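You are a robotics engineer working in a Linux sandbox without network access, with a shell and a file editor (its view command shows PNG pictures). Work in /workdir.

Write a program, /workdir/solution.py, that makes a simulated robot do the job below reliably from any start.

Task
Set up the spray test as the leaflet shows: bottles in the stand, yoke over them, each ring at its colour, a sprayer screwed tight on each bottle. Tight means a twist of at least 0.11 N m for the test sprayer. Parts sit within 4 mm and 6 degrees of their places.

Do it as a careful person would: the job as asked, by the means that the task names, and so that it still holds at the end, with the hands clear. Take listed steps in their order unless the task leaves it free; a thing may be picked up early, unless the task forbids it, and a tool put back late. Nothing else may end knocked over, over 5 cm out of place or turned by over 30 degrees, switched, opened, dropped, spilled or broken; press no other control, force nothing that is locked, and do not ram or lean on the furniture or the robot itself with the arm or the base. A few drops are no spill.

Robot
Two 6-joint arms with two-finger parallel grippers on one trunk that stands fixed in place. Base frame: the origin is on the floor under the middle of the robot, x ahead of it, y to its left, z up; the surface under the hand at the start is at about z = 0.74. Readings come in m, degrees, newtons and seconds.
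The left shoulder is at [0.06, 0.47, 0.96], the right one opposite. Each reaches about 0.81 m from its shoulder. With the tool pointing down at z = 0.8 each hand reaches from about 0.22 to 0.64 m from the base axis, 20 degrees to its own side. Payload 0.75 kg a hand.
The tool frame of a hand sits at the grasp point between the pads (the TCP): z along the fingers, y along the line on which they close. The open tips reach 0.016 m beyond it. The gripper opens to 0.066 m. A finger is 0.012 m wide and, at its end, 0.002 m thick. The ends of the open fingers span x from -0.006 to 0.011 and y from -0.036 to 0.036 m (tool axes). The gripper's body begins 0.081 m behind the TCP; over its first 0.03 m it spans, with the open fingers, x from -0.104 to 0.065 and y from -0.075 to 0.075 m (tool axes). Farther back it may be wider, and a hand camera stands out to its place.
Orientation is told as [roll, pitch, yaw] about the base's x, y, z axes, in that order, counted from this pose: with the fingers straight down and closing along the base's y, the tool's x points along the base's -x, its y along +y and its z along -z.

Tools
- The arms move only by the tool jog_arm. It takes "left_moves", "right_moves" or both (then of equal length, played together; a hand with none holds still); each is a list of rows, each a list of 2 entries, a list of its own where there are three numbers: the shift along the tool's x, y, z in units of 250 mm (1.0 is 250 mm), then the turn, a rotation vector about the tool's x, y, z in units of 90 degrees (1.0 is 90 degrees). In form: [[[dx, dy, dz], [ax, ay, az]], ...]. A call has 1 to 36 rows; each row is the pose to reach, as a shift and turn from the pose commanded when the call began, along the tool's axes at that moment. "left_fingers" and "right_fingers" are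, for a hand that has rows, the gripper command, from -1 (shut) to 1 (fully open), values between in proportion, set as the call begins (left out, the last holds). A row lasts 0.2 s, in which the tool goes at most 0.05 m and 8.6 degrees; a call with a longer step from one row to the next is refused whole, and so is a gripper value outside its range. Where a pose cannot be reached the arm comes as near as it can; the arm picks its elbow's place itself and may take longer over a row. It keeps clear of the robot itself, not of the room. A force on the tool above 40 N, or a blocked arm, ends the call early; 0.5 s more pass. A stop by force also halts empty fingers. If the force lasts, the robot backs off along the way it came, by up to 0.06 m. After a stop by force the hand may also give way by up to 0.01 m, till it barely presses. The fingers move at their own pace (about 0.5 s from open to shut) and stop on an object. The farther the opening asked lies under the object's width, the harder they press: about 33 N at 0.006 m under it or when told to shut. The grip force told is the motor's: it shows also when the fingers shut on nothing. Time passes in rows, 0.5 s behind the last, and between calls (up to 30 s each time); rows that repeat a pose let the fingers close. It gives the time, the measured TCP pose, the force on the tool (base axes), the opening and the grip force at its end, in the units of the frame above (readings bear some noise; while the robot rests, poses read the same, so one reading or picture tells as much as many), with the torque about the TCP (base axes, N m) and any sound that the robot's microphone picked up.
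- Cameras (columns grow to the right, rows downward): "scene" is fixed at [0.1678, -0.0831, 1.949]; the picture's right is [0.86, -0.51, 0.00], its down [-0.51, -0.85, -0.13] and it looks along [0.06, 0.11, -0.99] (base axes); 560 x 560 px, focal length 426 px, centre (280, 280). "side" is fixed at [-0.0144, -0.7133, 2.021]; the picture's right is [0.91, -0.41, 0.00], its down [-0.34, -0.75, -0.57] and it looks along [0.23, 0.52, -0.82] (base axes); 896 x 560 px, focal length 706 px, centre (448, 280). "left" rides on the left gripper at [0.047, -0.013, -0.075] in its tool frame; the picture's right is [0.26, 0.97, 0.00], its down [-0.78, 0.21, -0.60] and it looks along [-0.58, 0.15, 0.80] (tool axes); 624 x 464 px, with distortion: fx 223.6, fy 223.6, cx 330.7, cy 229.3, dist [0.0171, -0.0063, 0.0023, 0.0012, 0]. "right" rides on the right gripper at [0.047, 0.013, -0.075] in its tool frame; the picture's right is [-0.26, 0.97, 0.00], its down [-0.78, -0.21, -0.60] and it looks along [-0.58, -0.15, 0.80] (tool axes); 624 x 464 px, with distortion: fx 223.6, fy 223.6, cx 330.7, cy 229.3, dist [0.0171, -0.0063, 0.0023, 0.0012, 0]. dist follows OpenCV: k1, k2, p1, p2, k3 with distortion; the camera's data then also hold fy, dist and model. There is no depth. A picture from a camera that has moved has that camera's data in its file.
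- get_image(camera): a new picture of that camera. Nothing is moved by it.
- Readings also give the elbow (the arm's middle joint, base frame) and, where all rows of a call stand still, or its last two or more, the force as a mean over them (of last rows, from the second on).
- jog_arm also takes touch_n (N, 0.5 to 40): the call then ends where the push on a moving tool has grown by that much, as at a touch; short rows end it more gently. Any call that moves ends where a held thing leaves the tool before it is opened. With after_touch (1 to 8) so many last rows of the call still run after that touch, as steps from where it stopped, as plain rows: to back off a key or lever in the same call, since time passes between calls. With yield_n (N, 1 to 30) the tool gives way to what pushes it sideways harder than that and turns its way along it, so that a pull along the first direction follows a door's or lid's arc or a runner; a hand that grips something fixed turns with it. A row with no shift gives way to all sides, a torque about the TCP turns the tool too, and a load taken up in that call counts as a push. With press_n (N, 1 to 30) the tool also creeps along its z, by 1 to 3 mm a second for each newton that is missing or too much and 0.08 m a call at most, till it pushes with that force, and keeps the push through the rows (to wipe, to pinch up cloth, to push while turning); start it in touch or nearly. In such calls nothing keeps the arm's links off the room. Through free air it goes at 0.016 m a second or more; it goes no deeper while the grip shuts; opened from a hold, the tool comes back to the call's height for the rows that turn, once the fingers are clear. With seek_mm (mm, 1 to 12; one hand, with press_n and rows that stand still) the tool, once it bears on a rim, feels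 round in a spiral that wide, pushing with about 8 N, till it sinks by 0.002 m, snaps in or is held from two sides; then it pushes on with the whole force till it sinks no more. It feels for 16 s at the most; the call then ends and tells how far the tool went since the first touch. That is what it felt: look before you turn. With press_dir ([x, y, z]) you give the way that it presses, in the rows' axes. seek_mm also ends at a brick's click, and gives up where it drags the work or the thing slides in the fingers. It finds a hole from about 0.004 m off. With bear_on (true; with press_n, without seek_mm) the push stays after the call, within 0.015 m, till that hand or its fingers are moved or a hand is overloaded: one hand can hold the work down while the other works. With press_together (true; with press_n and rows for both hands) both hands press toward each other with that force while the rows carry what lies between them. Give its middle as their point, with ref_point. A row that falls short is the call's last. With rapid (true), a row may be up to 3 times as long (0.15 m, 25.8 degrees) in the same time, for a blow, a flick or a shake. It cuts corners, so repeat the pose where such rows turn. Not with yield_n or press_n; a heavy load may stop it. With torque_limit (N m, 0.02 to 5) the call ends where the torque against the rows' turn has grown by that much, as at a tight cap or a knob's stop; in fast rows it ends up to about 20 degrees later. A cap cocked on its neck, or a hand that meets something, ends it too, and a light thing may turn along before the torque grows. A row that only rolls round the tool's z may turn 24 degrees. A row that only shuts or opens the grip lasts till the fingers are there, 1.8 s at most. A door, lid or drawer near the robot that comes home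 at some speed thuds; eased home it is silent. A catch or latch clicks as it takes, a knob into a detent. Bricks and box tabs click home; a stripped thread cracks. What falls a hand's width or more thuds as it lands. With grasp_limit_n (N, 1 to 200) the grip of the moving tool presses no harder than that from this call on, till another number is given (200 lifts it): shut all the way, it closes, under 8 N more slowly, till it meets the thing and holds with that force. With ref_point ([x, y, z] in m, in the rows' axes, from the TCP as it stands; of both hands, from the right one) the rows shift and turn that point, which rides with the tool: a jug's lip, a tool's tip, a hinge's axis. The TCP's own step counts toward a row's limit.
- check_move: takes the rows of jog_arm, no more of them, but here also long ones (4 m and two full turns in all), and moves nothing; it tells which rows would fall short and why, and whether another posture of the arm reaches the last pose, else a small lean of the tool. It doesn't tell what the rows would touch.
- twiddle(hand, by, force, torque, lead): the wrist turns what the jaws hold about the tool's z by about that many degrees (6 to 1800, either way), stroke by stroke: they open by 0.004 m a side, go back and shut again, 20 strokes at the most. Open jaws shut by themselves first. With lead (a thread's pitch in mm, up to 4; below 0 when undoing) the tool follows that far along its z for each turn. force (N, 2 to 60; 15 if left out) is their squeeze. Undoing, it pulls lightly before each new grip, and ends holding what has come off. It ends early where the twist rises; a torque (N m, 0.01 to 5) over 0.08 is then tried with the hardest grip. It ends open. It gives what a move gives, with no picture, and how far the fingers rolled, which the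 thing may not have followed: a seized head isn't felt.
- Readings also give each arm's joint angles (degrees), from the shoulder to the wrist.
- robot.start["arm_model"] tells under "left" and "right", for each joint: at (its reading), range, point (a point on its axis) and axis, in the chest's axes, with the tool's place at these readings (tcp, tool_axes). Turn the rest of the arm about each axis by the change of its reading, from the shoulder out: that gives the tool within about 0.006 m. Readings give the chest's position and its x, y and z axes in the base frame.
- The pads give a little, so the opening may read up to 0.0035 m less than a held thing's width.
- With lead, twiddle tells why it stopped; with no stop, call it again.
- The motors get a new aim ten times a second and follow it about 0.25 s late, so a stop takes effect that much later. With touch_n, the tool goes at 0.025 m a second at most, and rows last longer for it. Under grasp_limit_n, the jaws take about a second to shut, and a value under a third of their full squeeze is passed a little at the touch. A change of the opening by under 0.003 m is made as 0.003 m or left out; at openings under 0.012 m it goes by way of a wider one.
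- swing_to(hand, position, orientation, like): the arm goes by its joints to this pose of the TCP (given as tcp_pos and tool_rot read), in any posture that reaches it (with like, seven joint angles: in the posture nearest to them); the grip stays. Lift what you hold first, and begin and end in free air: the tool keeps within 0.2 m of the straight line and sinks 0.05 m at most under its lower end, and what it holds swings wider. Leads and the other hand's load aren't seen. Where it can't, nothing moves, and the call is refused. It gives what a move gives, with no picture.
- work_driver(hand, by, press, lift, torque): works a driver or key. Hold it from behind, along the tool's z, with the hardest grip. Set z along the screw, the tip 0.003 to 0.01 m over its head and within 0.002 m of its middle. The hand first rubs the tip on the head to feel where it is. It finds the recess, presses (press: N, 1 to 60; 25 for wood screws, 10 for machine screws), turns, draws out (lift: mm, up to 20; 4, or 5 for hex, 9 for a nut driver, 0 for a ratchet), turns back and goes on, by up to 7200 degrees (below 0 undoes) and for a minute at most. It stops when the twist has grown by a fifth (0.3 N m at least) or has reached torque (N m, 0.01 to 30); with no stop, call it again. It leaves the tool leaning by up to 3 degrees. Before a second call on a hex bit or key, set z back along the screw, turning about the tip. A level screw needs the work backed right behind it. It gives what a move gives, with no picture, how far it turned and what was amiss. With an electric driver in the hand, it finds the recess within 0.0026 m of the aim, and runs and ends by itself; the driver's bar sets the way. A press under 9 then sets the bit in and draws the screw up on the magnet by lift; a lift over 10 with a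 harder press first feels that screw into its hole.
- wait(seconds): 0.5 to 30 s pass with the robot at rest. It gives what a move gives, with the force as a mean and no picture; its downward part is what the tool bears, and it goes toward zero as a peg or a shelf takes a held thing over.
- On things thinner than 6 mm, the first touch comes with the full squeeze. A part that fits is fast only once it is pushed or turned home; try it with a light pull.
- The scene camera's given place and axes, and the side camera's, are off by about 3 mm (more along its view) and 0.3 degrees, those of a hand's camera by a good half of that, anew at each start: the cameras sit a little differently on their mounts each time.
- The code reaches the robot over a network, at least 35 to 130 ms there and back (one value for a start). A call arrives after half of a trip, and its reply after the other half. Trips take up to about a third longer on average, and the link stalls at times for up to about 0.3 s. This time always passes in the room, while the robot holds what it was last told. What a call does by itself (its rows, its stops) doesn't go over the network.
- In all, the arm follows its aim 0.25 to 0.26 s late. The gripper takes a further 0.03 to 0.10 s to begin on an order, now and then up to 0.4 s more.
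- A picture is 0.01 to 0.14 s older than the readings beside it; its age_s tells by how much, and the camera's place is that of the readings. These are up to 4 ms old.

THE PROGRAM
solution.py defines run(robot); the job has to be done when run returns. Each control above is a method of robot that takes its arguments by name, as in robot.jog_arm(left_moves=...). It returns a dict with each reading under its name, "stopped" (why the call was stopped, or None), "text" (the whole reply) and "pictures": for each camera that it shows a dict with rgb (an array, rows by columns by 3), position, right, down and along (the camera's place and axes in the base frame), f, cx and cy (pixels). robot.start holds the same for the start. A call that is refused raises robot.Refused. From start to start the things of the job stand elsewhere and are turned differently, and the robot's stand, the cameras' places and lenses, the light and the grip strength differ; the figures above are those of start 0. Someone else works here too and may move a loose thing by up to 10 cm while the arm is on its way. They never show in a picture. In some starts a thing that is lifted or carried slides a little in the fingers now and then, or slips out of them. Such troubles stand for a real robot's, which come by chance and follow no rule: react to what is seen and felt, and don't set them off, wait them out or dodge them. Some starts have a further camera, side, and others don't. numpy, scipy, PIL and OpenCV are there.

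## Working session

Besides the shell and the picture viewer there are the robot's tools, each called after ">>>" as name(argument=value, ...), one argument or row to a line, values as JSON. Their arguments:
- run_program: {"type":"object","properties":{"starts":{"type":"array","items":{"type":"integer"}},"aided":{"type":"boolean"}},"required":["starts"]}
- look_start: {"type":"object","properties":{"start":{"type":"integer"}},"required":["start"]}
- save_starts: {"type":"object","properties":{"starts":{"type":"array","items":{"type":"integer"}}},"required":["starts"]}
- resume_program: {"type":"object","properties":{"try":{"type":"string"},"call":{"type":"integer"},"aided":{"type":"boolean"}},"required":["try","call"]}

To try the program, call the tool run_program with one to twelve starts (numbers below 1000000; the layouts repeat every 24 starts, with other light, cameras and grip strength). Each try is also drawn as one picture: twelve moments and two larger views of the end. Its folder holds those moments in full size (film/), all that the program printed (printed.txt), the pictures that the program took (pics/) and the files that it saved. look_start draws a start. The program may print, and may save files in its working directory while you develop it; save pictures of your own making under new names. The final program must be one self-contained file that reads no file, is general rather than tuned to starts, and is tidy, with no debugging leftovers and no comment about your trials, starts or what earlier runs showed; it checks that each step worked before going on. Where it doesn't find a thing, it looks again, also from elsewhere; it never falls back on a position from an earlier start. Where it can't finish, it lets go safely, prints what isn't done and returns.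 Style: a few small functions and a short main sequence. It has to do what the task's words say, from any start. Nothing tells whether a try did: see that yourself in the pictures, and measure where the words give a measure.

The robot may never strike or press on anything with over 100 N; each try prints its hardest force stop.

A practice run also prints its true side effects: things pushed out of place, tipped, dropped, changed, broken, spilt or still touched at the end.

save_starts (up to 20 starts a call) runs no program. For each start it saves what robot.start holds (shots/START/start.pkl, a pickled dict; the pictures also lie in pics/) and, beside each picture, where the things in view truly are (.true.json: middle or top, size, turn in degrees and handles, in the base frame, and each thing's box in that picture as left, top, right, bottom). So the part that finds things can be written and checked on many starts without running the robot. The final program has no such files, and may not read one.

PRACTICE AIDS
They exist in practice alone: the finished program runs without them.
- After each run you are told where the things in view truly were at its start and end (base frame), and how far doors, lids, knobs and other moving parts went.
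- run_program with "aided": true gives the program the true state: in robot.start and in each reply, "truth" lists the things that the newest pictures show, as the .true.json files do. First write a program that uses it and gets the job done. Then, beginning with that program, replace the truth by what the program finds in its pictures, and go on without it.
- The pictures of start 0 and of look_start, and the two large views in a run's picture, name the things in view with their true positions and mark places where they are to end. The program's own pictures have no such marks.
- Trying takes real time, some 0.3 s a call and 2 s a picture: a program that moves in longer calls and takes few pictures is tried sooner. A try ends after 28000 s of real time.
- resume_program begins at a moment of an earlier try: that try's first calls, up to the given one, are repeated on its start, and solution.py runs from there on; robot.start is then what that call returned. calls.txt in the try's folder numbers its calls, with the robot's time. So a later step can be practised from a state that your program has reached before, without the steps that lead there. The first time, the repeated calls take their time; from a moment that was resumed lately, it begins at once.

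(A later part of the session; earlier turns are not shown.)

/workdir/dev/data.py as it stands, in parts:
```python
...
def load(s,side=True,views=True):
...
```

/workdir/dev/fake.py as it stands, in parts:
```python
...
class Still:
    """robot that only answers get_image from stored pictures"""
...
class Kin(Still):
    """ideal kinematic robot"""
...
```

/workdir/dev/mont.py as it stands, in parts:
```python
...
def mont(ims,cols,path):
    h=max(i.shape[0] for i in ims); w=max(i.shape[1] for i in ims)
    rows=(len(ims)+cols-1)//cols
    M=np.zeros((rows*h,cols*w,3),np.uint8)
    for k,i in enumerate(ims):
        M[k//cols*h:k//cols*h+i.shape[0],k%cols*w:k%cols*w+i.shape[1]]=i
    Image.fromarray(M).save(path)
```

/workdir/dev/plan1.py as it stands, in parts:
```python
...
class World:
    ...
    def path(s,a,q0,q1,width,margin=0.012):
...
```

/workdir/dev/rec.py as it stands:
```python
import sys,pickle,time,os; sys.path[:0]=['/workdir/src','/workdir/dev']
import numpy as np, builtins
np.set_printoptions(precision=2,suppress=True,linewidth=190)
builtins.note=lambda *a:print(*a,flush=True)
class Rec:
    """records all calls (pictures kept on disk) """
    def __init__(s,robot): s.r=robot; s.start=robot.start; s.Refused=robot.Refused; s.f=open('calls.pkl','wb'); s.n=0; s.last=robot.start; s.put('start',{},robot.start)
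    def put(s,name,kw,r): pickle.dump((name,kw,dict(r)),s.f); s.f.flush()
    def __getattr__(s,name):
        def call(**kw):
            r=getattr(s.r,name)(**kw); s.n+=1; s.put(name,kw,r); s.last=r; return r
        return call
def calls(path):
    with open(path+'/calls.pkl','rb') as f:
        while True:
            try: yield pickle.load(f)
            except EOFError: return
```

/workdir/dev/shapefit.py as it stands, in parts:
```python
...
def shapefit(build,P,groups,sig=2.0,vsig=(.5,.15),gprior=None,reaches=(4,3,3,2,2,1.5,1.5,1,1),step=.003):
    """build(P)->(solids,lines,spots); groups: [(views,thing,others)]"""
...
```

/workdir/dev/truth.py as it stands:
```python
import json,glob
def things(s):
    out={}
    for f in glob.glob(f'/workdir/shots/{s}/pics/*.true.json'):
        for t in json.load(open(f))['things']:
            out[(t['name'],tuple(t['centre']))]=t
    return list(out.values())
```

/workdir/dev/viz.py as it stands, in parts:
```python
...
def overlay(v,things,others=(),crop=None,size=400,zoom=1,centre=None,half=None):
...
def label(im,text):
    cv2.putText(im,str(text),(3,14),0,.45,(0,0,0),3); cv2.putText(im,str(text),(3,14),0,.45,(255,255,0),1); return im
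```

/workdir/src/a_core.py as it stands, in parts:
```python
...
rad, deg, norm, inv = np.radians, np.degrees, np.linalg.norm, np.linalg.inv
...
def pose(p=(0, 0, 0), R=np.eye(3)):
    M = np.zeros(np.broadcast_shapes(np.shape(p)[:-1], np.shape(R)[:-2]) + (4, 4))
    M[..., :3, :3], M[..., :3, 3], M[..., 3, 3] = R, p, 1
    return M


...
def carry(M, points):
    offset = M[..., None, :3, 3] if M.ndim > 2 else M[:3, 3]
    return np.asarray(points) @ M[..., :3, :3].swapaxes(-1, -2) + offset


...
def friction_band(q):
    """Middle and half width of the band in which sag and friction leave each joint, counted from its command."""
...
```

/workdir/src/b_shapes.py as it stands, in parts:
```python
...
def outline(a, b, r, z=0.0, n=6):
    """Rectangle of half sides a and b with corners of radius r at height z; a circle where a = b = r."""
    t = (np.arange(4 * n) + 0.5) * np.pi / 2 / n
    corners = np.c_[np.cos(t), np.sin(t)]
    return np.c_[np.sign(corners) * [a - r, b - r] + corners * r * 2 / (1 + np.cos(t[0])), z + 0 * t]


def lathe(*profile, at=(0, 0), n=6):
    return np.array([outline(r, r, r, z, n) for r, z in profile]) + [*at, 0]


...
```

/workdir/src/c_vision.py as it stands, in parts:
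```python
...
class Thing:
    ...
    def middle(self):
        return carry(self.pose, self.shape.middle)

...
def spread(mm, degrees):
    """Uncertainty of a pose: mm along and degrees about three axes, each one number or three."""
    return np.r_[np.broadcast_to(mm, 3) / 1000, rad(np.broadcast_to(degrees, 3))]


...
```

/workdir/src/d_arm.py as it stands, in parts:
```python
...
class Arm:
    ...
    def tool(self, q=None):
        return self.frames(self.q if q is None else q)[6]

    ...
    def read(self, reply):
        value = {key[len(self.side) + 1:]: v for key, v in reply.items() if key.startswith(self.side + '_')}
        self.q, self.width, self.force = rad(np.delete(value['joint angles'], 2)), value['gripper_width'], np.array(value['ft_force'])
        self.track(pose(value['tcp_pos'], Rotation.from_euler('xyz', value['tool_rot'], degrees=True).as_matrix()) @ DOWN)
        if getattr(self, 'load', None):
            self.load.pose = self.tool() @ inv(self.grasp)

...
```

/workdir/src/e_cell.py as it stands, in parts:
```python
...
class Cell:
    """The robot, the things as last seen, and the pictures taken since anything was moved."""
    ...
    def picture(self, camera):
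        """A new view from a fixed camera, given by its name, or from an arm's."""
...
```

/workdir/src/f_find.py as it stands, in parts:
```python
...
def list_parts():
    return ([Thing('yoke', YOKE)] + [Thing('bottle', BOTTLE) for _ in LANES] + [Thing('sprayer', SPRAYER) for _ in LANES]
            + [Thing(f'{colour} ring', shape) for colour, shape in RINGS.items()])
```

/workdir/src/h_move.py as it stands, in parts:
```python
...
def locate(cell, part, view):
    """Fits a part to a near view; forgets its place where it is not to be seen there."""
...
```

```bash
cd /workdir; cat > dev/replay.py <<'EOF'
import sys,glob,pickle,re; sys.path[:0]=['/workdir/src','/workdir/dev']
from fake import *
from rec import calls
import builtins; builtins.show=lambda *a:None; builtins.judge=lambda *a:None
from j_main import *
def restore(cell,d,n):
    fs=sorted(glob.glob(d+'/state_*.pkl')); f=([f for f in fs if int(f[-8:-4])<=n] or fs[:1])[-1]; C=pickle.load(open(f,'rb'))
    cell.fixed=C['fixed']; cell.tints=C['tints']
    for a,e in zip(cell.arms,C['errors']): a.errors=e
    cell.fixtures=[Thing(n,sh,p) for (n,sh),p in zip((('stand',STAND),('rack',RACK),('leaflet',LEAFLET)),C['fixtures'])]
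    cell.stand,cell.leaflet=cell.fixtures[0],cell.fixtures[2]; cell.parts=list_parts()
    for p,row in zip(cell.parts,C['parts']): p.pose,p.last,p.turned,p.tight=row[1:]
def walk(d,want):
    """yields (n, cell, view or None, reply) for the wanted call numbers"""
    it=calls(d); start=next(it)[2]; r=Kin(start); cell=Cell(r); cell.robot=Still(start,{})
    for n,(name,kw,rep) in enumerate(it,1):
        if name!='get_image':
            for a in cell.arms: a.read(rep); a.goal=a.q
        if n in want:
            restore(cell,d,n); v=None
            if name=='get_image':
                cell.robot.pics=rep['pictures']; v=cell.picture({'left':cell.arms[0],'right':cell.arms[1]}.get(kw['camera'],kw['camera']))
            yield n,cell,v,rep
        if n>=max(want): return
def log(d): return [(int(l[1:5]),l[12:].strip()) for l in open(d+'/log.txt') if l.startswith('[')]
EOF
cat > tmp/h1.py <<'EOF'
import sys; sys.path[:0]=['/workdir/src','/workdir/dev']
from replay import *
d=sys.argv[1]; L=log(d); kind=sys.argv[2]
# first locate after a move, shut, first inspect
T=[]
for i,(n,l) in enumerate(L):
    if l.startswith('=== move '+kind):
        a=[next((m for m,x in L[i:] if x.startswith(w)),None) for w in('locate','shut','inspect')]
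        if a[2] and a[2]-a[0]<14: T.append((a,np.array(re.findall(r'\[(.*?)\]',l)[0].split(),float)))
ims=[]; data=[]; T=T[1:7] if kind=='bottle' else T[:6]
want={n:(k,j) for k,(a,_) in enumerate(T) for j,n in enumerate(a)}
for n,cell,v,rep in walk(d,want):
    k,j=want[n]
    if j==0:
        part=min((p for p in cell.parts if p.pose is not None),key=lambda p:norm(p.middle()-T[k][1])); locate(cell,part,v); arm=v.camera; P=part.pose; sh=part.shape
    if j==1: G=inv(P)@arm.tool(); print('part origin in tool',inv(G)[:3,3]*1000,'neck',carry(inv(G),[0,0,.1])*1000)
    if j==2:
        t=Thing('',sh,arm.tool()@inv(G)); ims.append(label(overlay(v,[t],size=620),n)); v.camera=None; data.append((v,t.pose,arm.tool()))
mont(ims,3,'tmp/m.png'); pickle.dump(data,open('tmp/held_%s_%s.pkl'%(kind,d[-1]),'wb'))
EOF
python3 tmp/h1.py runs/025_start1 bottle
```

```text
locate bottle share 0.81 count 187 [-0.3  -0.87 -0.21] [-0.46  0.26 -2.91]
part origin in tool [-0.53  0.61 98.81] neck [-0.33  0.27 -1.19]
locate bottle share 0.86 count 182 [ 0.73 -0.34 -0.38] [ 0.24 -0.01 -0.63]
part origin in tool [26.37  0.85 96.74] neck [0.2  0.68 0.22]
locate bottle share 0.00 count 0 [0. 0. 0.] [0. 0. 0.]Traceback (most recent call last):
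  File "/workdir/tmp/h1.py", line 15, in <module>
    part=min((p for p in cell.parts if p.pose is not None),key=lambda p:norm(p.middle()-T[k][1])); locate(cell,part,v); arm=v.camera; P=part.pose; sh=part.shape
                                                                                                   ~~~~~~^^^^^^^^^^^^^
  File "/workdir/src/h_move.py", line 91, in locate
    raise Setback(f'the {part.name} is not where it was')
a_core.Setback: the bottle is not where it was
```

View /workdir/tmp/m.png

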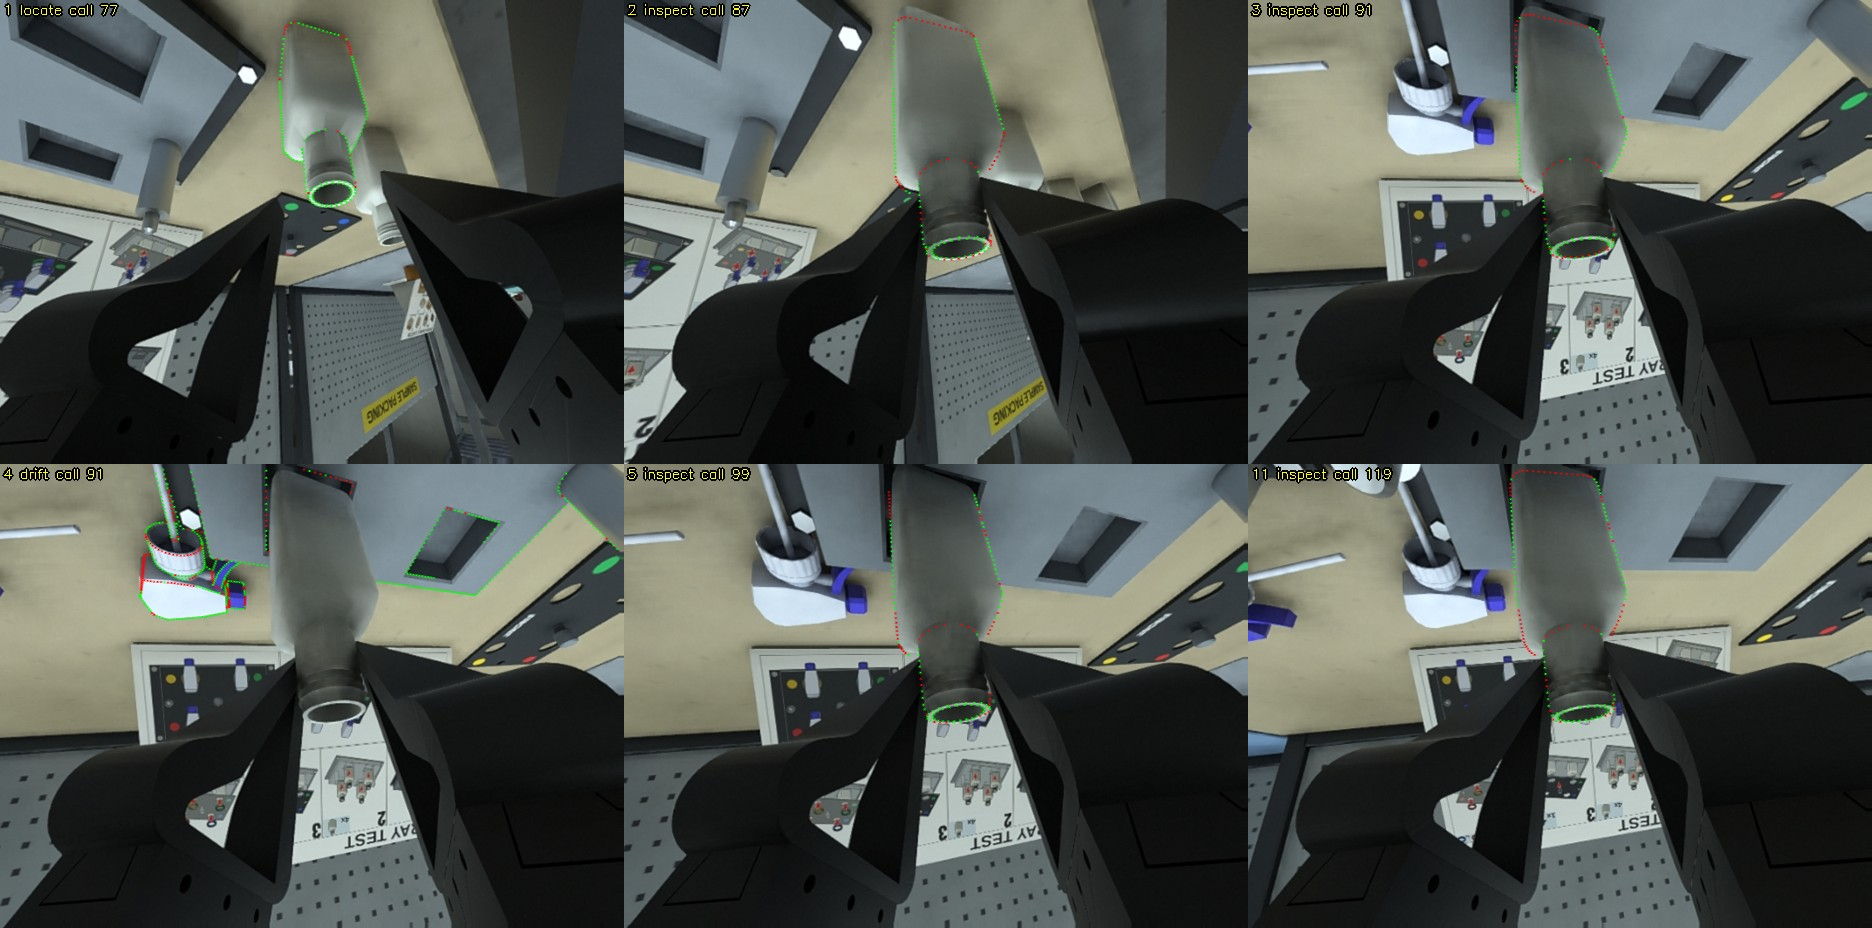

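```bash
cd /workdir; python3 - <<'EOF'
s=open('tmp/h1.py').read()
s=s.replace("T=T[1:7] if kind=='bottle' else T[:6]","T=T[1:9] if kind=='bottle' else T[:6]")
s=s.replace("; locate(cell,part,v); arm=v.camera; P=part.pose; sh=part.shape","\n        ok=norm(part.middle()-T[k][1])<.012\n        if ok: locate(cell,part,v); arm=v.camera; P=part.pose; sh=part.shape\n    if not ok: continue")
open('tmp/h1.py','w').write(s)
EOF
python3 tmp/h1.py runs/025_start6 bottle >/dev/null; python3 tmp/h1.py runs/025_start1 bottle
```

```text
locate bottle share 0.81 count 187 [-0.3  -0.87 -0.21] [-0.46  0.26 -2.91]
part origin in tool [-0.53  0.61 98.81] neck [-0.33  0.27 -1.19]
locate bottle share 0.86 count 182 [ 0.73 -0.34 -0.38] [ 0.24 -0.01 -0.63]
part origin in tool [26.37  0.85 96.74] neck [0.2  0.68 0.22]
locate bottle share 0.90 count 180 [-0.28 -0.32  0.03] [-0.12  0.06  0.09]
part origin in tool [25.72  0.46 96.49] neck [-0.08  0.48 -0.12]
locate bottle share 0.86 count 155 [ 0.02 -0.22  0.04] [ 0.09  0.1  -0.27]
part origin in tool [ 0.27  0.21 99.39] neck [ 0.09  0.17 -0.61]
```

View /workdir/tmp/m.png

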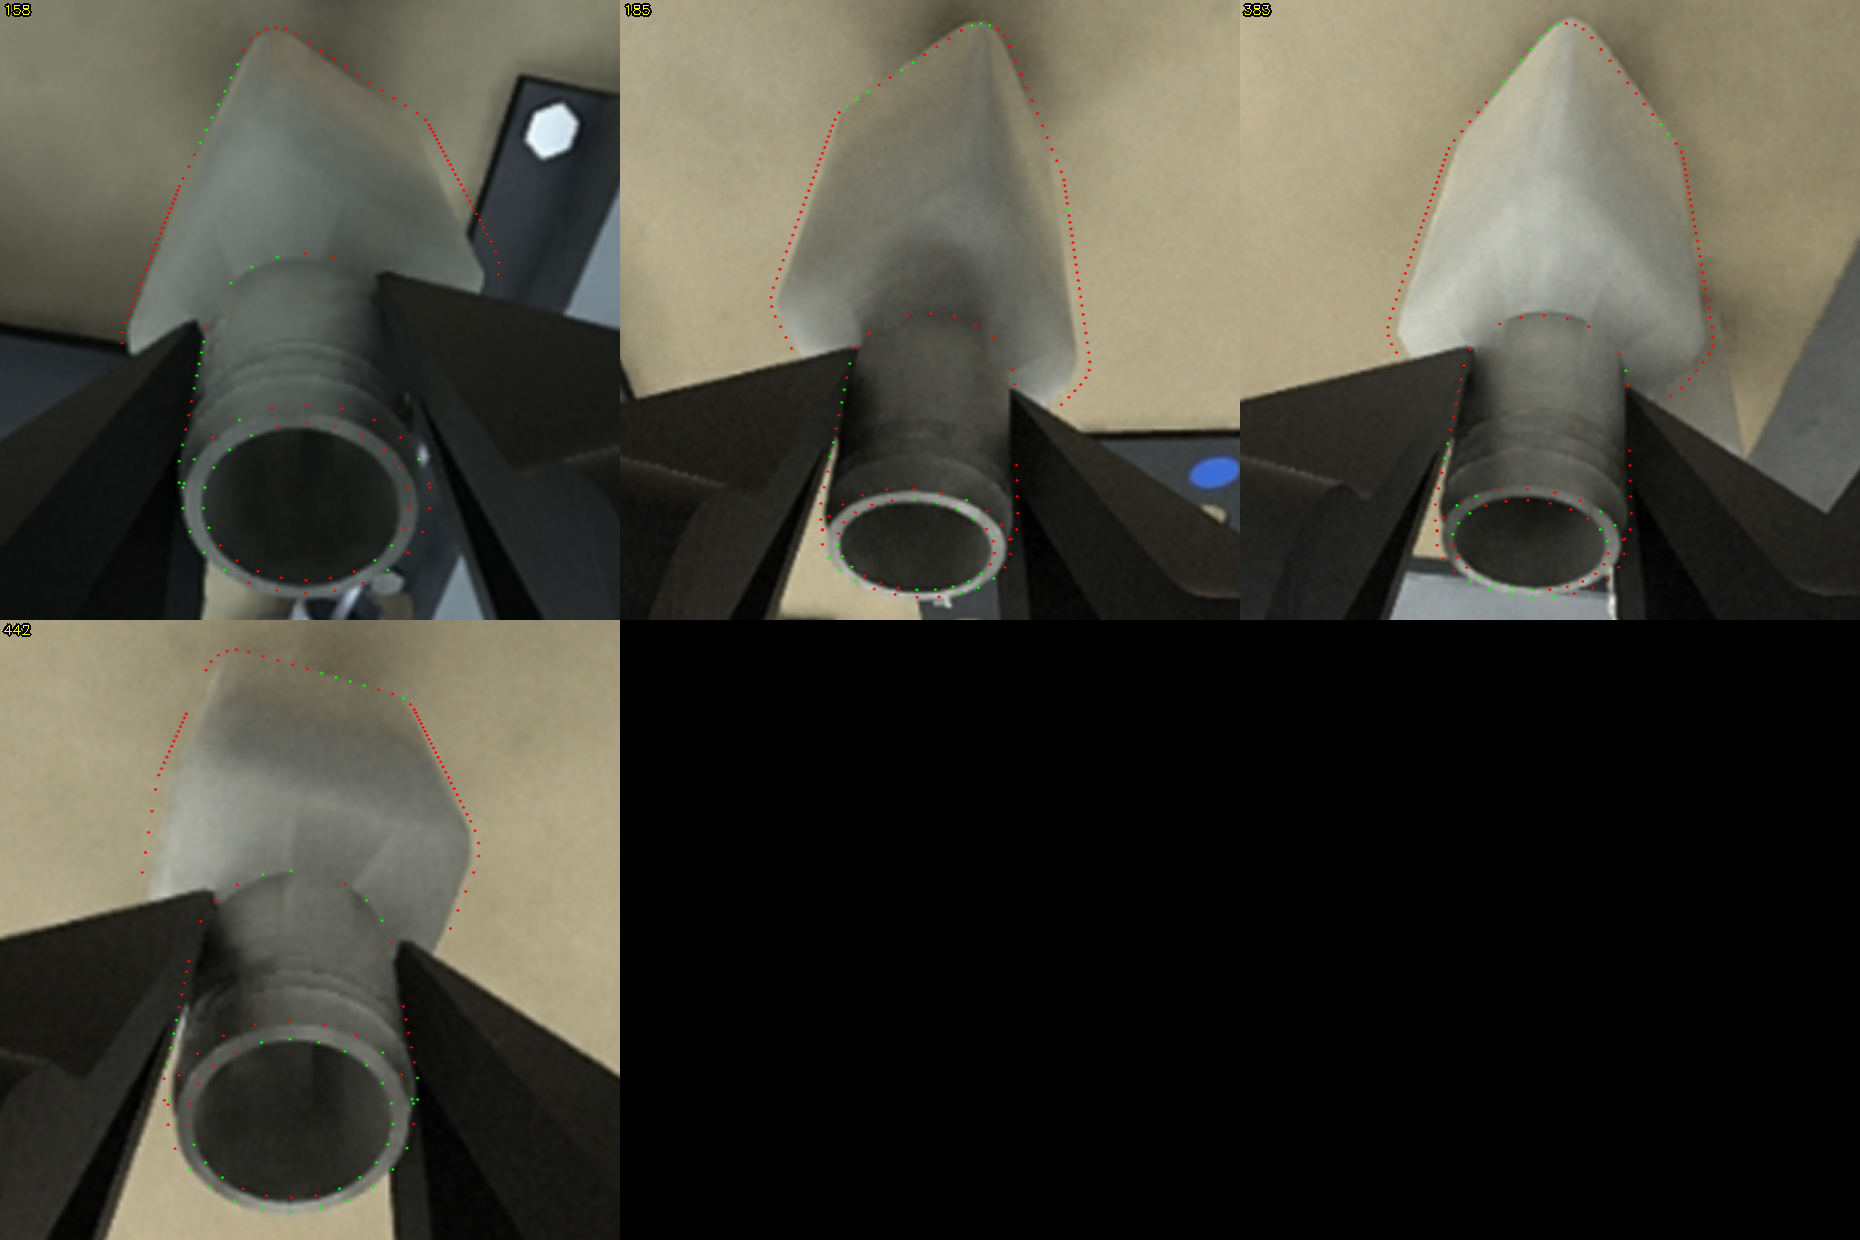

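```bash
cd /workdir; cat dev/shapefit.py; cat dev/sf_parts.py | head -40
```

```text
from viz import *
from scipy.spatial import cKDTree
def shapefit(build,P,groups,sig=2.0,vsig=(.5,.15),gprior=None,reaches=(4,3,3,2,2,1.5,1.5,1,1),step=.003):
    """build(P)->(solids,lines,spots); groups: [(views,thing,others)]"""
    keys=list(P); P0=dict(P); P=dict(P); nv=sum(len(g[0]) for g in groups); n=len(keys)+6*len(groups)+6*nv
    def verts(P):
        so,li,sp=build(P); return np.concatenate([r.reshape(-1,3) for r,_ in so]+list(li)+[r for r,_ in sp])/1000
    V0=[v.pose.copy() for g in groups for v in g[0]]; G0=[g[1].pose.copy() for g in groups]
    for reach in reaches:
        sh=Shape(*build(P),step=step); W=verts(P); dW=np.array([verts({**P,k:P[k]+.01})-W for k in keys])/.01
        H=np.zeros((n,n)); b=np.zeros(n); o=len(keys)+6*len(groups); iv=0; good=[]
        for ig,(views,t,others) in enumerate(groups):
            t.shape=sh
            for v in views:
                e=v.edges(t,others,600); idx=np.r_[np.arange(len(keys)),len(keys)+6*ig+np.arange(6),o+6*iv+np.arange(6)]
                if len(e[0])>8:
                    d=W[None]-e[0][:,None]; s=(d*e[1][:,None]).sum(2); off=norm(d-s[...,None]*e[1][:,None],axis=2)>2e-6
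                    i=np.where(off|(s<0),9,s).argmin(1); j=np.where(off|(s>0),9,-s).argmin(1); r=np.arange(len(i)); w=(s[r,i]/(s[r,i]-s[r,j]+1e-12))[None,:,None]
                    dP=(dW[:,i]*(1-w)+dW[:,j]*w)@t.pose[:3,:3].T
                    J,m,c=v.pull(t.pose,e,reach); X_=carry(t.pose,e[0])
                    A=np.c_[np.einsum('knd,nd->nk',dP,J[:,:3]),J,-J[:,:3],-np.cross(X_-v.pose[:3,3],J[:,:3])]
                    wt=c/4/(1+(m/reach)**2)**2; H[np.ix_(idx,idx)]+=A.T*wt@A; b[idx]+=A.T@(wt*m); good+=list((c>.2)&(abs(m)<.9))
                k=o+6*iv; B=belief([vsig[0]]*3+[vsig[1]]*3); H[k:k+6,k:k+6]+=B; b[k:k+6]-=B@gap(V0[iv],v.pose); iv+=1
            k=len(keys)+6*ig; B=gprior if gprior is not None else FREE; H[k:k+6,k:k+6]+=B; b[k:k+6]-=B@gap(G0[ig],t.pose)
        for k,key in enumerate(keys): H[k,k]+=1/sig**2; b[k]-=(P[key]-P0[key])/sig**2
        x=np.linalg.solve(H,b)*1.2; iv=0
        for k,key in enumerate(keys): P[key]+=x[k]
        for ig,(views,t,others) in enumerate(groups):
            t.pose=nudge(t.pose,x[len(keys)+6*ig:][:6])
            for v in views: v.pose=nudge(v.pose,x[o+6*iv:][:6]); iv+=1
    sd=np.sqrt(np.diag(np.linalg.inv(H)))
    print('good %.2f'%np.mean(good),' '.join('%s=%.2f%s'%(k,P[k],'?' if s>.4 else '') for k,s in zip(keys,sd)))
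    D=np.array([gap(a,v.pose) for a,v in zip(V0,[v for g in groups for v in g[0]])]); print('view corr mm',D[:,:3].std(0)*1e3,'deg',deg(D[:,3:].std(0)))
    for g in groups: print('  ',g[1].pose[:3,3]*1000,'%.2f %.2f'%(deg(heading(g[1].pose)),deg(lean(g[1].pose))))
    return P
from shapefit import *
import glob
from truth import things
def bb(P):
    p=type('p',(),P)
    return ([(np.array([outline(p.a0,p.a0,p.r,0),outline(p.a,p.a,p.r,3),outline(p.a,p.a,p.r,p.z1),outline(p.a2,p.a2,p.r2,p.z2),*lathe((p.n,p.z3),(p.n,99),(p.n2,101),(p.n2,110),(p.o,111.5),(p.o,114))]),'pale')],[outline(p.i,p.i,p.i,114)],[])
def yb(P):
    p=type('p',(),P)
    return ([(box(p.a,p.b,0,6),'dark'),(lathe((6,6),(6,18),(p.k,18),(p.k,p.kz),(p.k2,40),n=4),'')],[outline(r,r,r,6)+[0,y,0] for r,y in((p.r1,p.py),(p.r2,-p.py))],
     [(outline(p.h,p.h,p.h,6)+[x,y,0],'') for x,y in LANES.values()]+[(outline(p.d,p.d,p.d,6)+[x,np.sign(y)*p.dy,0],c) for c,(x,y) in LANES.items()])
def rb(P):
    p=type('p',(),P); return ([(lathe((p.o,0),(p.o,p.h),(p.i,p.h),(p.i,0),(p.o,0)),'red')],[],[])
T=things(9); G=[]; GY=[]; GR=[]
for s in (9,57,33):
    B=[Thing('b',BOTTLE,shift(*t['centre'][:2],.74)@turn(2,rad(t['yaw']))) for t in T if 'bottle' in t['name']]
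    V=old_views('010',s); C=cal_views(s)
    for b in B:
        W=[v for v in V+C if norm(v.pose[:3,3]-b.pose[:3,3])<.3 and len(v.edges(b,[o for o in B if o is not b])[0])>80][:8]
        if len(W)>4: fit(b,W,[o for o in B if o is not b]); G.append((W,b,[o for o in B if o is not b]))
    y=Thing('y',YOKE,shift(.445,.327,.74)@turn(2,rad(-6))); W=[v for v in V if v.tag=='knob']+[v for v in C if norm(v.pose[:3,3]-y.pose[:3,3])<.32 and len(v.edges(y,B)[0])>200][:8]
    if len(W)>4: fit(y,W,B); GY.append((W,y,B))
V=old_views('013',9)
for t in T:
    if 'ring' in t['name']:
        r=Thing('r',RINGS['red'],shift(*t['centre'][:2],.74)); W=[v for v in V if v.tag=='pre ring '+t['name'].split()[0]]+[v for v in cal_views(9) if norm(v.pose[:3,3]-r.pose[:3,3])<.33 and len(v.edges(r,[])[0])>60][:5]
        fit(r,W,[]); GR.append((W,r,[]))
import copy
G=[([copy.copy(v) for v in W],b,o) for W,b,o in G[:7]]
shapefit(bb,dict(a0=21,a=22,r=5,z1=68,a2=19,r2=8,z2=75,n=13.5,z3=80,n2=13.5,o=12.25,i=10.25),G,step=.004)
shapefit(yb,dict(a=82,b=112,k=10,kz=37,k2=7,r1=5.25,r2=7,py=100,h=15,d=10,dy=94),GY,step=.004)
shapefit(rb,dict(o=18.5,i=14.75,h=10),GR)
mont([overlay(G[0][0][i],[G[0][1]],G[0][2],size=450) for i in(0,2,4)]+[overlay(G[1][0][i],[G[1][1]],G[1][2],size=450) for i in(1,)]+[overlay(GY[0][0][i],[GY[0][1]],GY[0][2],size=450) for i in(0,3)]+[overlay(GR[i][0][0],[GR[i][1]],size=450) for i in(0,3)],4,'/workdir/tmp/a.png')
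ims=[]
for s in range(0,32):
    st=pickle.load(open(f'/workdir/shots/{s}/start.pkl','rb'))
    if 'side' in st['pictures']: ims.append(st['pictures']['side']['rgb'])
print(len(ims)); mont(ims[:4],2,'/workdir/tmp/b.png')
for s in range(24): print([(t['centre'],t['size'],t['yaw'],t['tilt']) for t in things(s) if t['name']=='leaflet'],end=' ')
```

```bash
cd /workdir; export OMP_NUM_THREADS=1; sed -i 's/^from scipy.spatial import cKDTree/belief=lambda s:np.diag(1\/spread(s[:3],s[3:])**2)/' dev/shapefit.py; cat > tmp/h2.py <<'EOF'
import sys; sys.path[:0]=['/workdir/src','/workdir/dev']
from replay import *
# collects near views with the kinematic pose of the part: pre-grasp, first and second in-hand picture
out=[]
for d in sys.argv[1:]:
    L=log(d); T=[]
    for i,(n,l) in enumerate(L):
        if l.startswith('=== move'):
            a=[next((m for m,x in L[i:] if x.startswith(w)),None) for w in('locate','shut','inspect','drift')]
            if a[2] and a[2]-a[0]<14:
                if not a[3] or a[3]-a[2]>8: a=a[:3]
                T.append((a,np.array(re.findall(r'\[(.*?)\]',l)[0].split(),float)))
    want={n:(k,j) for k,(a,_) in enumerate(T) for j,n in enumerate(a)}
    for n,cell,v,rep in walk(d,want):
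        k,j=want[n]
        if j==0:
            part=min((p for p in cell.parts if p.pose is not None),key=lambda p:norm(p.middle()-T[k][1])); ok=norm(part.middle()-T[k][1])<.012
            if ok: locate(cell,part,v); arm=v.camera; P=part.pose; name=part.name; out.append(dict(name=name,pre=(v,P),held=[],d=d,n=n)); v.camera=None
        if not ok: continue
        if j==1: G=inv(P)@arm.tool()
        if j>=2: v.camera=None; out[-1]['held'].append((v,arm.tool()@inv(G),arm.tool()))
for o in out:
    for v in [o['pre'][0]]+[h[0] for h in o['held']]:
        for s in v.screens: s.shape={FINGER:'F',PALM:'P',LIMB:'L',PLATFORM:'B'}[s.shape]
pickle.dump(out,open('tmp/held.pkl','wb')); print([(o['name'],len(o['held'])) for o in out])
EOF
python3 tmp/h2.py runs/025_start1 runs/025_start6 | tail -1
cat > tmp/h3.py <<'EOF'
import sys,copy; sys.path[:0]=['/workdir/src','/workdir/dev']
from shapefit import *
def held():
    D=pickle.load(open('tmp/held.pkl','rb'))
    for o in D:
        for v in [o['pre'][0]]+[h[0] for h in o['held']]:
            for s in v.screens: s.shape={'F':FINGER,'P':PALM,'L':LIMB,'B':PLATFORM}[s.shape]
    return D
def bb(P):
    p=type('p',(),P)
    return ([(np.array([outline(p.a0,p.a0,p.r,0),outline(p.a,p.a,p.r,3),outline(p.a1,p.a1,p.r1,p.z1),outline(p.a2,p.a2,p.r2,p.z2),*lathe((p.n,p.z3),(p.n2,110),(p.o,111.5),(p.o,p.top))]),'pale')],[outline(p.i,p.i,p.i,p.top)],[])
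if __name__=='__main__':
    D=[o for o in held() if o['name']=='bottle']; G=[]
    for o in D:
        G.append(([o['pre'][0]],Thing('',BOTTLE,o['pre'][1]),[]))
        G+=[([v],Thing('',BOTTLE,P),[]) for v,P,_ in o['held']]
    P=shapefit(bb,dict(a0=20.8,a=22,r=8,a1=22,r1=8,z1=70,a2=19.9,r2=9,z2=76,n=13.35,z3=81.5,n2=13.25,o=12.35,i=10.3,top=114),G,step=.004,vsig=(.3,.05),gprior=belief([.8,.8,.4,.3,.3,1.5]))
    mont([overlay(g[0][0],[g[1]],size=470) for g in G[:12]],4,'tmp/m.png')
EOF
python3 tmp/h3.py | head -2
```

```text
locate sprayer share 0.17 count 148 [-1.37 -0.49  0.34] [ 1.01 -1.05 -0.36]Traceback (most recent call last):
  File "/workdir/tmp/h2.py", line 18, in <module>
    if ok: locate(cell,part,v); arm=v.camera; P=part.pose; name=part.name; out.append(dict(name=name,pre=(v,P),held=[],d=d,n=n)); v.camera=None
           ~~~~~~^^^^^^^^^^^^^
  File "/workdir/src/h_move.py", line 91, in locate
    raise Setback(f'the {part.name} is not where it was')
a_core.Setback: the sprayer is not where it was
Traceback (most recent call last):
  File "/workdir/tmp/h3.py", line 13, in <module>
    D=[o for o in held() if o['name']=='bottle']; G=[]
                  ~~~~^^
  File "/workdir/tmp/h3.py", line 4, in held
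    D=pickle.load(open('tmp/held.pkl','rb'))
                  ~~~~^^^^^^^^^^^^^^^^^^^^^
FileNotFoundError: [Errno 2] No such file or directory: 'tmp/held.pkl'
```

View /workdir/tmp/m.png

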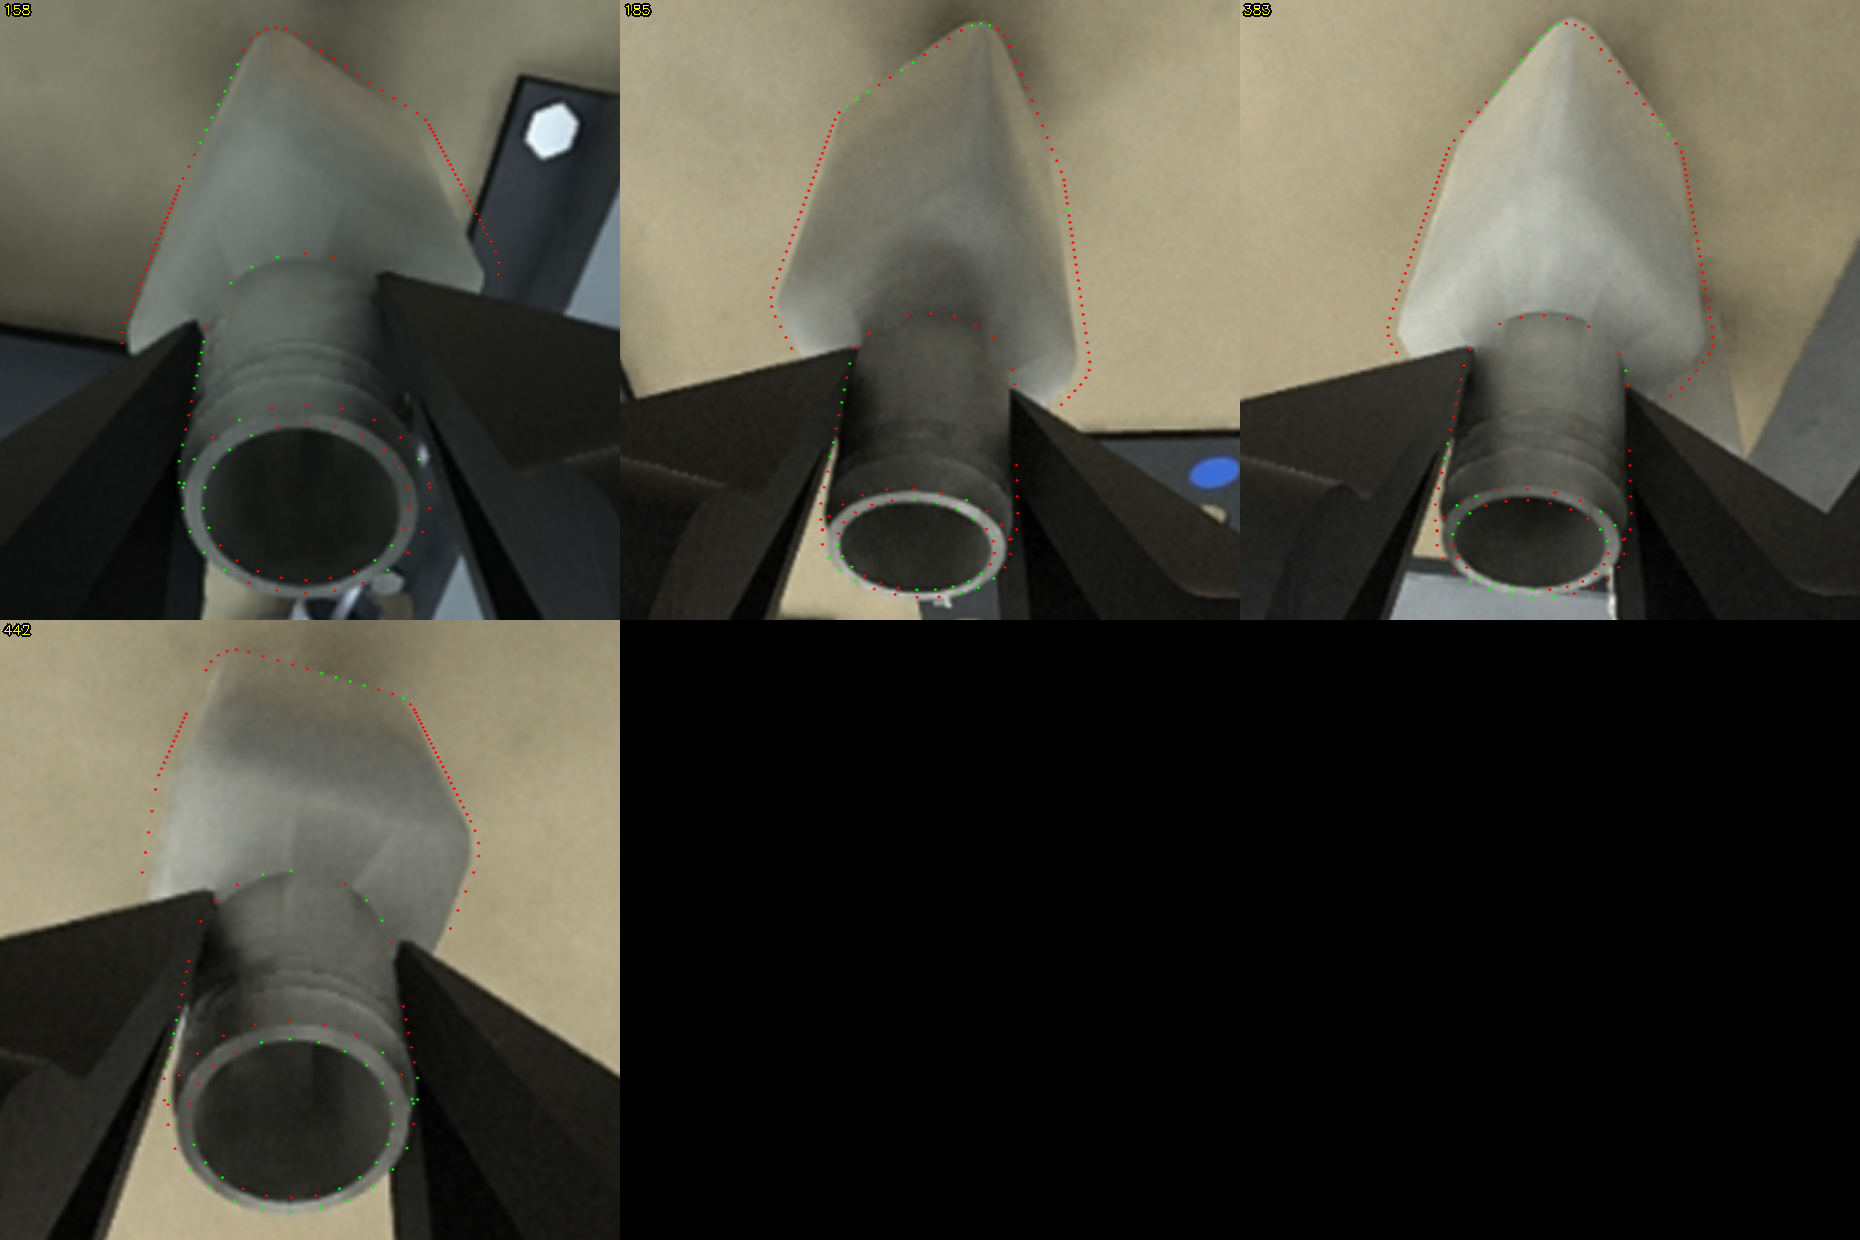

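```bash
cd /workdir; export OMP_NUM_THREADS=1; python3 - <<'EOF'
s=open('tmp/h2.py').read()
s=s.replace("ok=norm(part.middle()-T[k][1])<.012\n","ok=norm(part.middle()-T[k][1])<.012\n            try: locate(cell,Thing(part.name,part.shape,part.pose),v) if part.shape is not SPRAYER or n<650 else (ok:=False)\n            except Setback: ok=False\n".replace("locate(cell,Thing(part.name,part.shape,part.pose),v) if part.shape is not SPRAYER or n<650 else (ok:=False)","ok=ok and (part.shape is not SPRAYER or n<650)"))
open('tmp/h2.py','w').write(s)
EOF
python3 tmp/h2.py runs/025_start1 runs/025_start6 | tail -1
cat > tmp/h4.py <<'EOF'
import sys; sys.path[:0]=['/workdir/tmp']
from h3 import *
SH={'bottle':BOTTLE,'yoke':YOKE,'sprayer':SPRAYER,**{c+' ring':s for c,s in RINGS.items()}}
for o in held():
    for v,P,T in o['held']:
        res=[]
        for s in (1,.98,.96,.94,.92,.9):
            t=Thing('',SH[o['name']],T@np.diag([1,s,1,1])@inv(T)@P); P0=t.pose
            f=Fit(t,[v],[],spread((2,.7,2),(2,5,3)),T,(5,4,3,2,1.5,1.5)); res.append((f.share,s,gap(pose(),inv(T)@t.pose@inv(P0)@T)))
        b=max(res,key=lambda r:r[0])
        print('%-11s'%o['name'],np.array([r[0] for r in res]),b[1],b[2][:3]*1000,deg(b[2][3:]))
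EOF
python3 tmp/h4.py
```

```text
[('bottle', 2), ('bottle', 2), ('bottle', 2), ('bottle', 2), ('yoke', 2), ('blue ring', 2), ('red ring', 2), ('green ring', 2), ('yellow ring', 2), ('sprayer', 1), ('bottle', 2), ('bottle', 2), ('bottle', 2), ('bottle', 2), ('bottle', 2)]
bottle      [0.66 0.73 0.76 0.82 0.81 0.75] 0.94 [-0.26 -0.66 -0.45] [ 0.16 -0.31  1.24]
bottle      [0.68 0.76 0.82 0.95 0.93 0.85] 0.94 [-0.17 -0.62 -0.49] [ 0.19 -0.2   1.18]
bottle      [0.77 0.78 0.8  0.83 0.91 0.85] 0.92 [ 0.65 -0.33 -1.4 ] [ 0.44 -0.28 -0.11]
bottle      [0.57 0.58 0.72 0.86 0.84 0.75] 0.94 [-0.06 -0.17 -0.3 ] [0.59 0.17 0.17]
bottle      [0.58 0.63 0.74 0.96 0.95 0.85] 0.94 [ 0.57 -0.09 -0.01] [-0.06  0.2   0.23]
bottle      [0.64 0.67 0.8  0.92 0.91 0.81] 0.94 [ 0.75 -0.09 -0.08] [-0.1   0.22 -0.  ]
bottle      [0.7  0.73 0.77 0.84 0.85 0.76] 0.92 [ 0.61  0.01 -1.3 ] [-0.19 -0.28  0.59]
bottle      [0.71 0.79 0.88 0.94 0.93 0.87] 0.94 [ 0.18  0.17 -0.68] [-0.16  0.03  0.59]
yoke        [0.91 0.86 0.74 0.58 0.55 0.47] 1 [ 0.69  0.35 -0.28] [-0.04 -0.07  0.04]
yoke        [0.8  0.77 0.66 0.55 0.52 0.37] 1 [ 0.64  0.32 -0.33] [-0.07 -0.03  0.09]
blue ring   [0.71 0.71 0.67 0.67 0.6  0.51] 1 [0.18 0.22 0.19] [-1.16 -1.07 -0.64]
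blue ring   [0.63 0.59 0.6  0.59 0.57 0.5 ] 1 [ 0.11  0.33 -0.1 ] [-1.29 -0.33 -0.41]
red ring    [0.87 0.82 0.72 0.68 0.57 0.5 ] 1 [-0.28 -0.16 -0.81] [-0.17  0.27 -0.05]
red ring    [0.77 0.76 0.7  0.6  0.54 0.45] 1 [ 0.02 -0.3  -0.66] [-0.37 -0.62  0.02]
green ring  [0.64 0.64 0.66 0.61 0.52 0.49] 0.96 [-0.53 -0.06 -1.7 ] [-0.05  0.09 -0.23]
green ring  [0.62 0.62 0.62 0.55 0.55 0.49] 0.96 [-0.52  0.05 -1.93] [0.01 0.64 0.29]
yellow ring [0.86 0.86 0.76 0.71 0.6  0.51] 1 [ 0.18 -0.21 -1.04] [-0.52  0.26 -0.23]
yellow ring [0.73 0.76 0.72 0.68 0.57 0.52] 0.98 [ 0.72 -0.08 -1.58] [-0.07 -0.37  0.09]
sprayer     [0.57 0.58 0.5  0.53 0.48 0.45] 0.98 [ 0.12 -1.84  0.38] [ 0.48 -0.18  0.98]
bottle      [0.63 0.69 0.7  0.74 0.8  0.85] 0.9 [-1.23  0.73 -3.32] [-0.96  0.37 -6.02]
bottle      [0.59 0.65 0.76 0.75 0.89 0.88] 0.92 [-1.79  0.6  -2.47] [-0.84  0.44 -6.5 ]
bottle      [0.67 0.77 0.8  0.83 0.9  0.85] 0.92 [ 0.01 -0.53 -1.08] [0.56 0.18 0.28]
bottle      [0.48 0.55 0.65 0.83 0.91 0.83] 0.92 [-0.01 -0.53 -0.87] [0.6  0.39 0.38]
bottle      [0.7  0.75 0.8  0.88 0.93 0.85] 0.92 [ 1.61 -0.66 -1.07] [-0.14  0.17 -0.35]
bottle      [0.48 0.52 0.66 0.81 0.87 0.8 ] 0.92 [ 1.5  -0.67 -0.87] [-0.06  0.25 -0.26]
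bottle      [0.7  0.78 0.82 0.86 0.93 0.85] 0.92 [ 0.77  0.17 -1.29] [-0.21  0.37 -0.47]
bottle      [0.48 0.55 0.65 0.79 0.88 0.85] 0.92 [ 0.61  0.16 -1.05] [-0.17  0.48 -0.33]
bottle      [0.75 0.76 0.77 0.9  0.93 0.81] 0.92 [ 1.42 -1.58 -1.23] [-0.17 -0.12 -0.05]
bottle      [0.57 0.56 0.62 0.81 0.89 0.76] 0.92 [ 1.26 -1.53 -0.92] [-0.04  0.05 -0.05]
```

```bash
cd /workdir; cat > tmp/s1.py <<'EOF'
import sys,pickle; sys.path[:0]=['/workdir/src','/workdir/dev']
import rec
from a_core import *
R=[]
for d in sys.argv[1:]:
  for h,D in pickle.load(open(d+'/servo.pkl','rb')).items():
    rows=[]
    for c in D:
        if c['fingers'] is not None or len(c['cmd'])<3 or np.isnan(c['cmd']).any(): continue
        mid,half=friction_band(c['q']); way=(c['cmd'][-2]-c['cmd'][-1])/half
        res=c['q']-c['cmd'][-2]-mid+np.sign(way)*half
        if abs(deg(res[1]))>.9 : continue
        rows.append(np.c_[way,deg(res),deg(c['q']-c['q0']),np.full(6,len(c['cmd'])),deg(c['cmd'][-3]-c['cmd'][-4] if len(c['cmd'])>3 else 0*way)])
    A=np.array(rows); print(d[-7:],h,len(A))
    for j in range(6):
        s=''
        for sg in(1,-1):
            for lo,hi in((0,.4),(.4,3),(3,999)):
                m=(A[:,j,0]*sg>.6)&(np.abs(A[:,j,2])>=lo)&(np.abs(A[:,j,2])<hi); x=A[m,j,1]
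                s+=' %5.2f+-%.2f(%3d)'%(np.median(x),1.48*np.median(np.abs(x-np.median(x))),len(x)) if len(x)>3 else ' '*17
            s+=' |'
        print(' j',j,s)
EOF
python3 tmp/s1.py runs/025_start1 runs/025_start6
```

```text
_start1 left 250
 j 0   0.03+-0.10( 48)                   0.09+-0.07( 19) |  0.04+-0.11( 41) -0.02+-0.14(  6) -0.00+-0.13( 18) |
 j 1  -0.22+-0.21( 54) -0.10+-0.21( 72) -0.03+-0.14( 31) | -0.10+-0.20( 18) -0.15+-0.13( 40) -0.09+-0.20( 28) |
 j 2   0.06+-0.25( 27)  0.16+-0.30( 78)  0.06+-0.17( 26) |  0.14+-0.16( 20)  0.07+-0.22( 27)  0.02+-0.32( 39) |
 j 3  -0.04+-0.13( 42)  0.05+-0.21( 15)  0.05+-0.05( 11) |  0.08+-0.19( 36) -0.02+-0.12( 23)                  |
 j 4   0.12+-0.02(  7)  0.12+-0.20( 11)  0.06+-0.24( 42) |  0.36+-0.21( 15)  0.11+-0.21( 79)  0.03+-0.19( 35) |
 j 5  -0.02+-0.24( 38)  0.09+-0.25( 19)  0.03+-0.09( 15) |  0.12+-0.13( 24) -0.02+-0.17( 17)  0.03+-0.24( 19) |
_start1 right 288
 j 0   0.11+-0.07( 30)  0.10+-0.07( 14)  0.11+-0.09( 33) | -0.04+-0.09( 15)  0.01+-0.08( 15)  0.00+-0.15( 40) |
 j 1   0.06+-0.20( 47)  0.08+-0.18( 83)  0.18+-0.20( 49) | -0.23+-0.29( 20) -0.32+-0.21( 24) -0.29+-0.14( 52) |
 j 2   0.05+-0.22( 14)  0.19+-0.18( 44)  0.11+-0.08( 17) | -0.06+-0.12( 14) -0.12+-0.17( 16) -0.26+-0.20( 31) |
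 j 3  -0.07+-0.10( 11)  0.02+-0.14( 10)  0.06+-0.11( 18) | -0.12+-0.14(  8) -0.10+-0.21( 13) -0.17+-0.13( 17) |
 j 4   0.06+-0.08( 10)  0.20+-0.30( 15)  0.04+-0.13( 47) |  0.22+-0.15( 13)  0.08+-0.16( 67)  0.09+-0.18( 46) |
 j 5   0.20+-0.14( 13)  0.20+-0.12(  7)  0.23+-0.23( 23) |  0.15+-0.12( 15) -0.02+-0.09( 10)  0.15+-0.23( 23) |
_start6 left 584
 j 0   0.04+-0.08(131)  0.16+-0.03(  7)  0.03+-0.08( 34) | -0.04+-0.08( 57) -0.06+-0.03(  6)  0.01+-0.09( 31) |
 j 1  -0.18+-0.27(109)  0.06+-0.20(184)  0.14+-0.24( 35) |  0.21+-0.21( 58)  0.12+-0.22(123)  0.11+-0.21( 61) |
 j 2  -0.20+-0.32( 79) -0.07+-0.29(138)  0.02+-0.27( 40) | -0.12+-0.27( 47) -0.29+-0.32( 56) -0.20+-0.29( 47) |
 j 3   0.03+-0.10( 61)  0.04+-0.17( 28)  0.02+-0.06( 14) | -0.00+-0.12( 57) -0.13+-0.13( 34) -0.16+-0.10( 11) |
 j 4   0.17+-0.12( 26)  0.15+-0.19( 32)  0.13+-0.15( 62) |  0.16+-0.27( 29)  0.13+-0.22(166)  0.21+-0.19( 56) |
 j 5   0.02+-0.23( 77)  0.23+-0.20( 36)  0.10+-0.23( 21) | -0.01+-0.26( 37) -0.10+-0.22( 25)  0.02+-0.22( 23) |
_start6 right 126
 j 0   0.05+-0.09( 13)                   0.04+-0.05( 20) | -0.04+-0.14(  6) -0.09+-0.08(  4)  0.00+-0.11( 13) |
 j 1  -0.06+-0.23( 21)  0.10+-0.23( 30)  0.02+-0.14( 23) | -0.16+-0.16( 11) -0.14+-0.15( 26) -0.14+-0.14( 13) |
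 j 2   0.05+-0.25(  8)  0.06+-0.27( 19) -0.03+-0.33(  6) | -0.13+-0.17(  7) -0.34+-0.29( 12) -0.13+-0.30( 13) |
 j 3   0.03+-0.15(  6)  0.03+-0.08(  5)  0.08+-0.16(  6) | -0.16+-0.19( 12) -0.25+-0.27(  7)  0.17+-0.18(  6) |
 j 4  -0.04+-0.09(  4)  0.21+-0.14(  7)  0.04+-0.19( 17) |                   0.04+-0.12( 28)  0.06+-0.25( 12) |
 j 5   0.06+-0.16( 10)  0.09+-0.13( 12)  0.09+-0.19( 16) |  0.22+-0.01(  5) -0.01+-0.18( 10)  0.02+-0.11( 14) |
```

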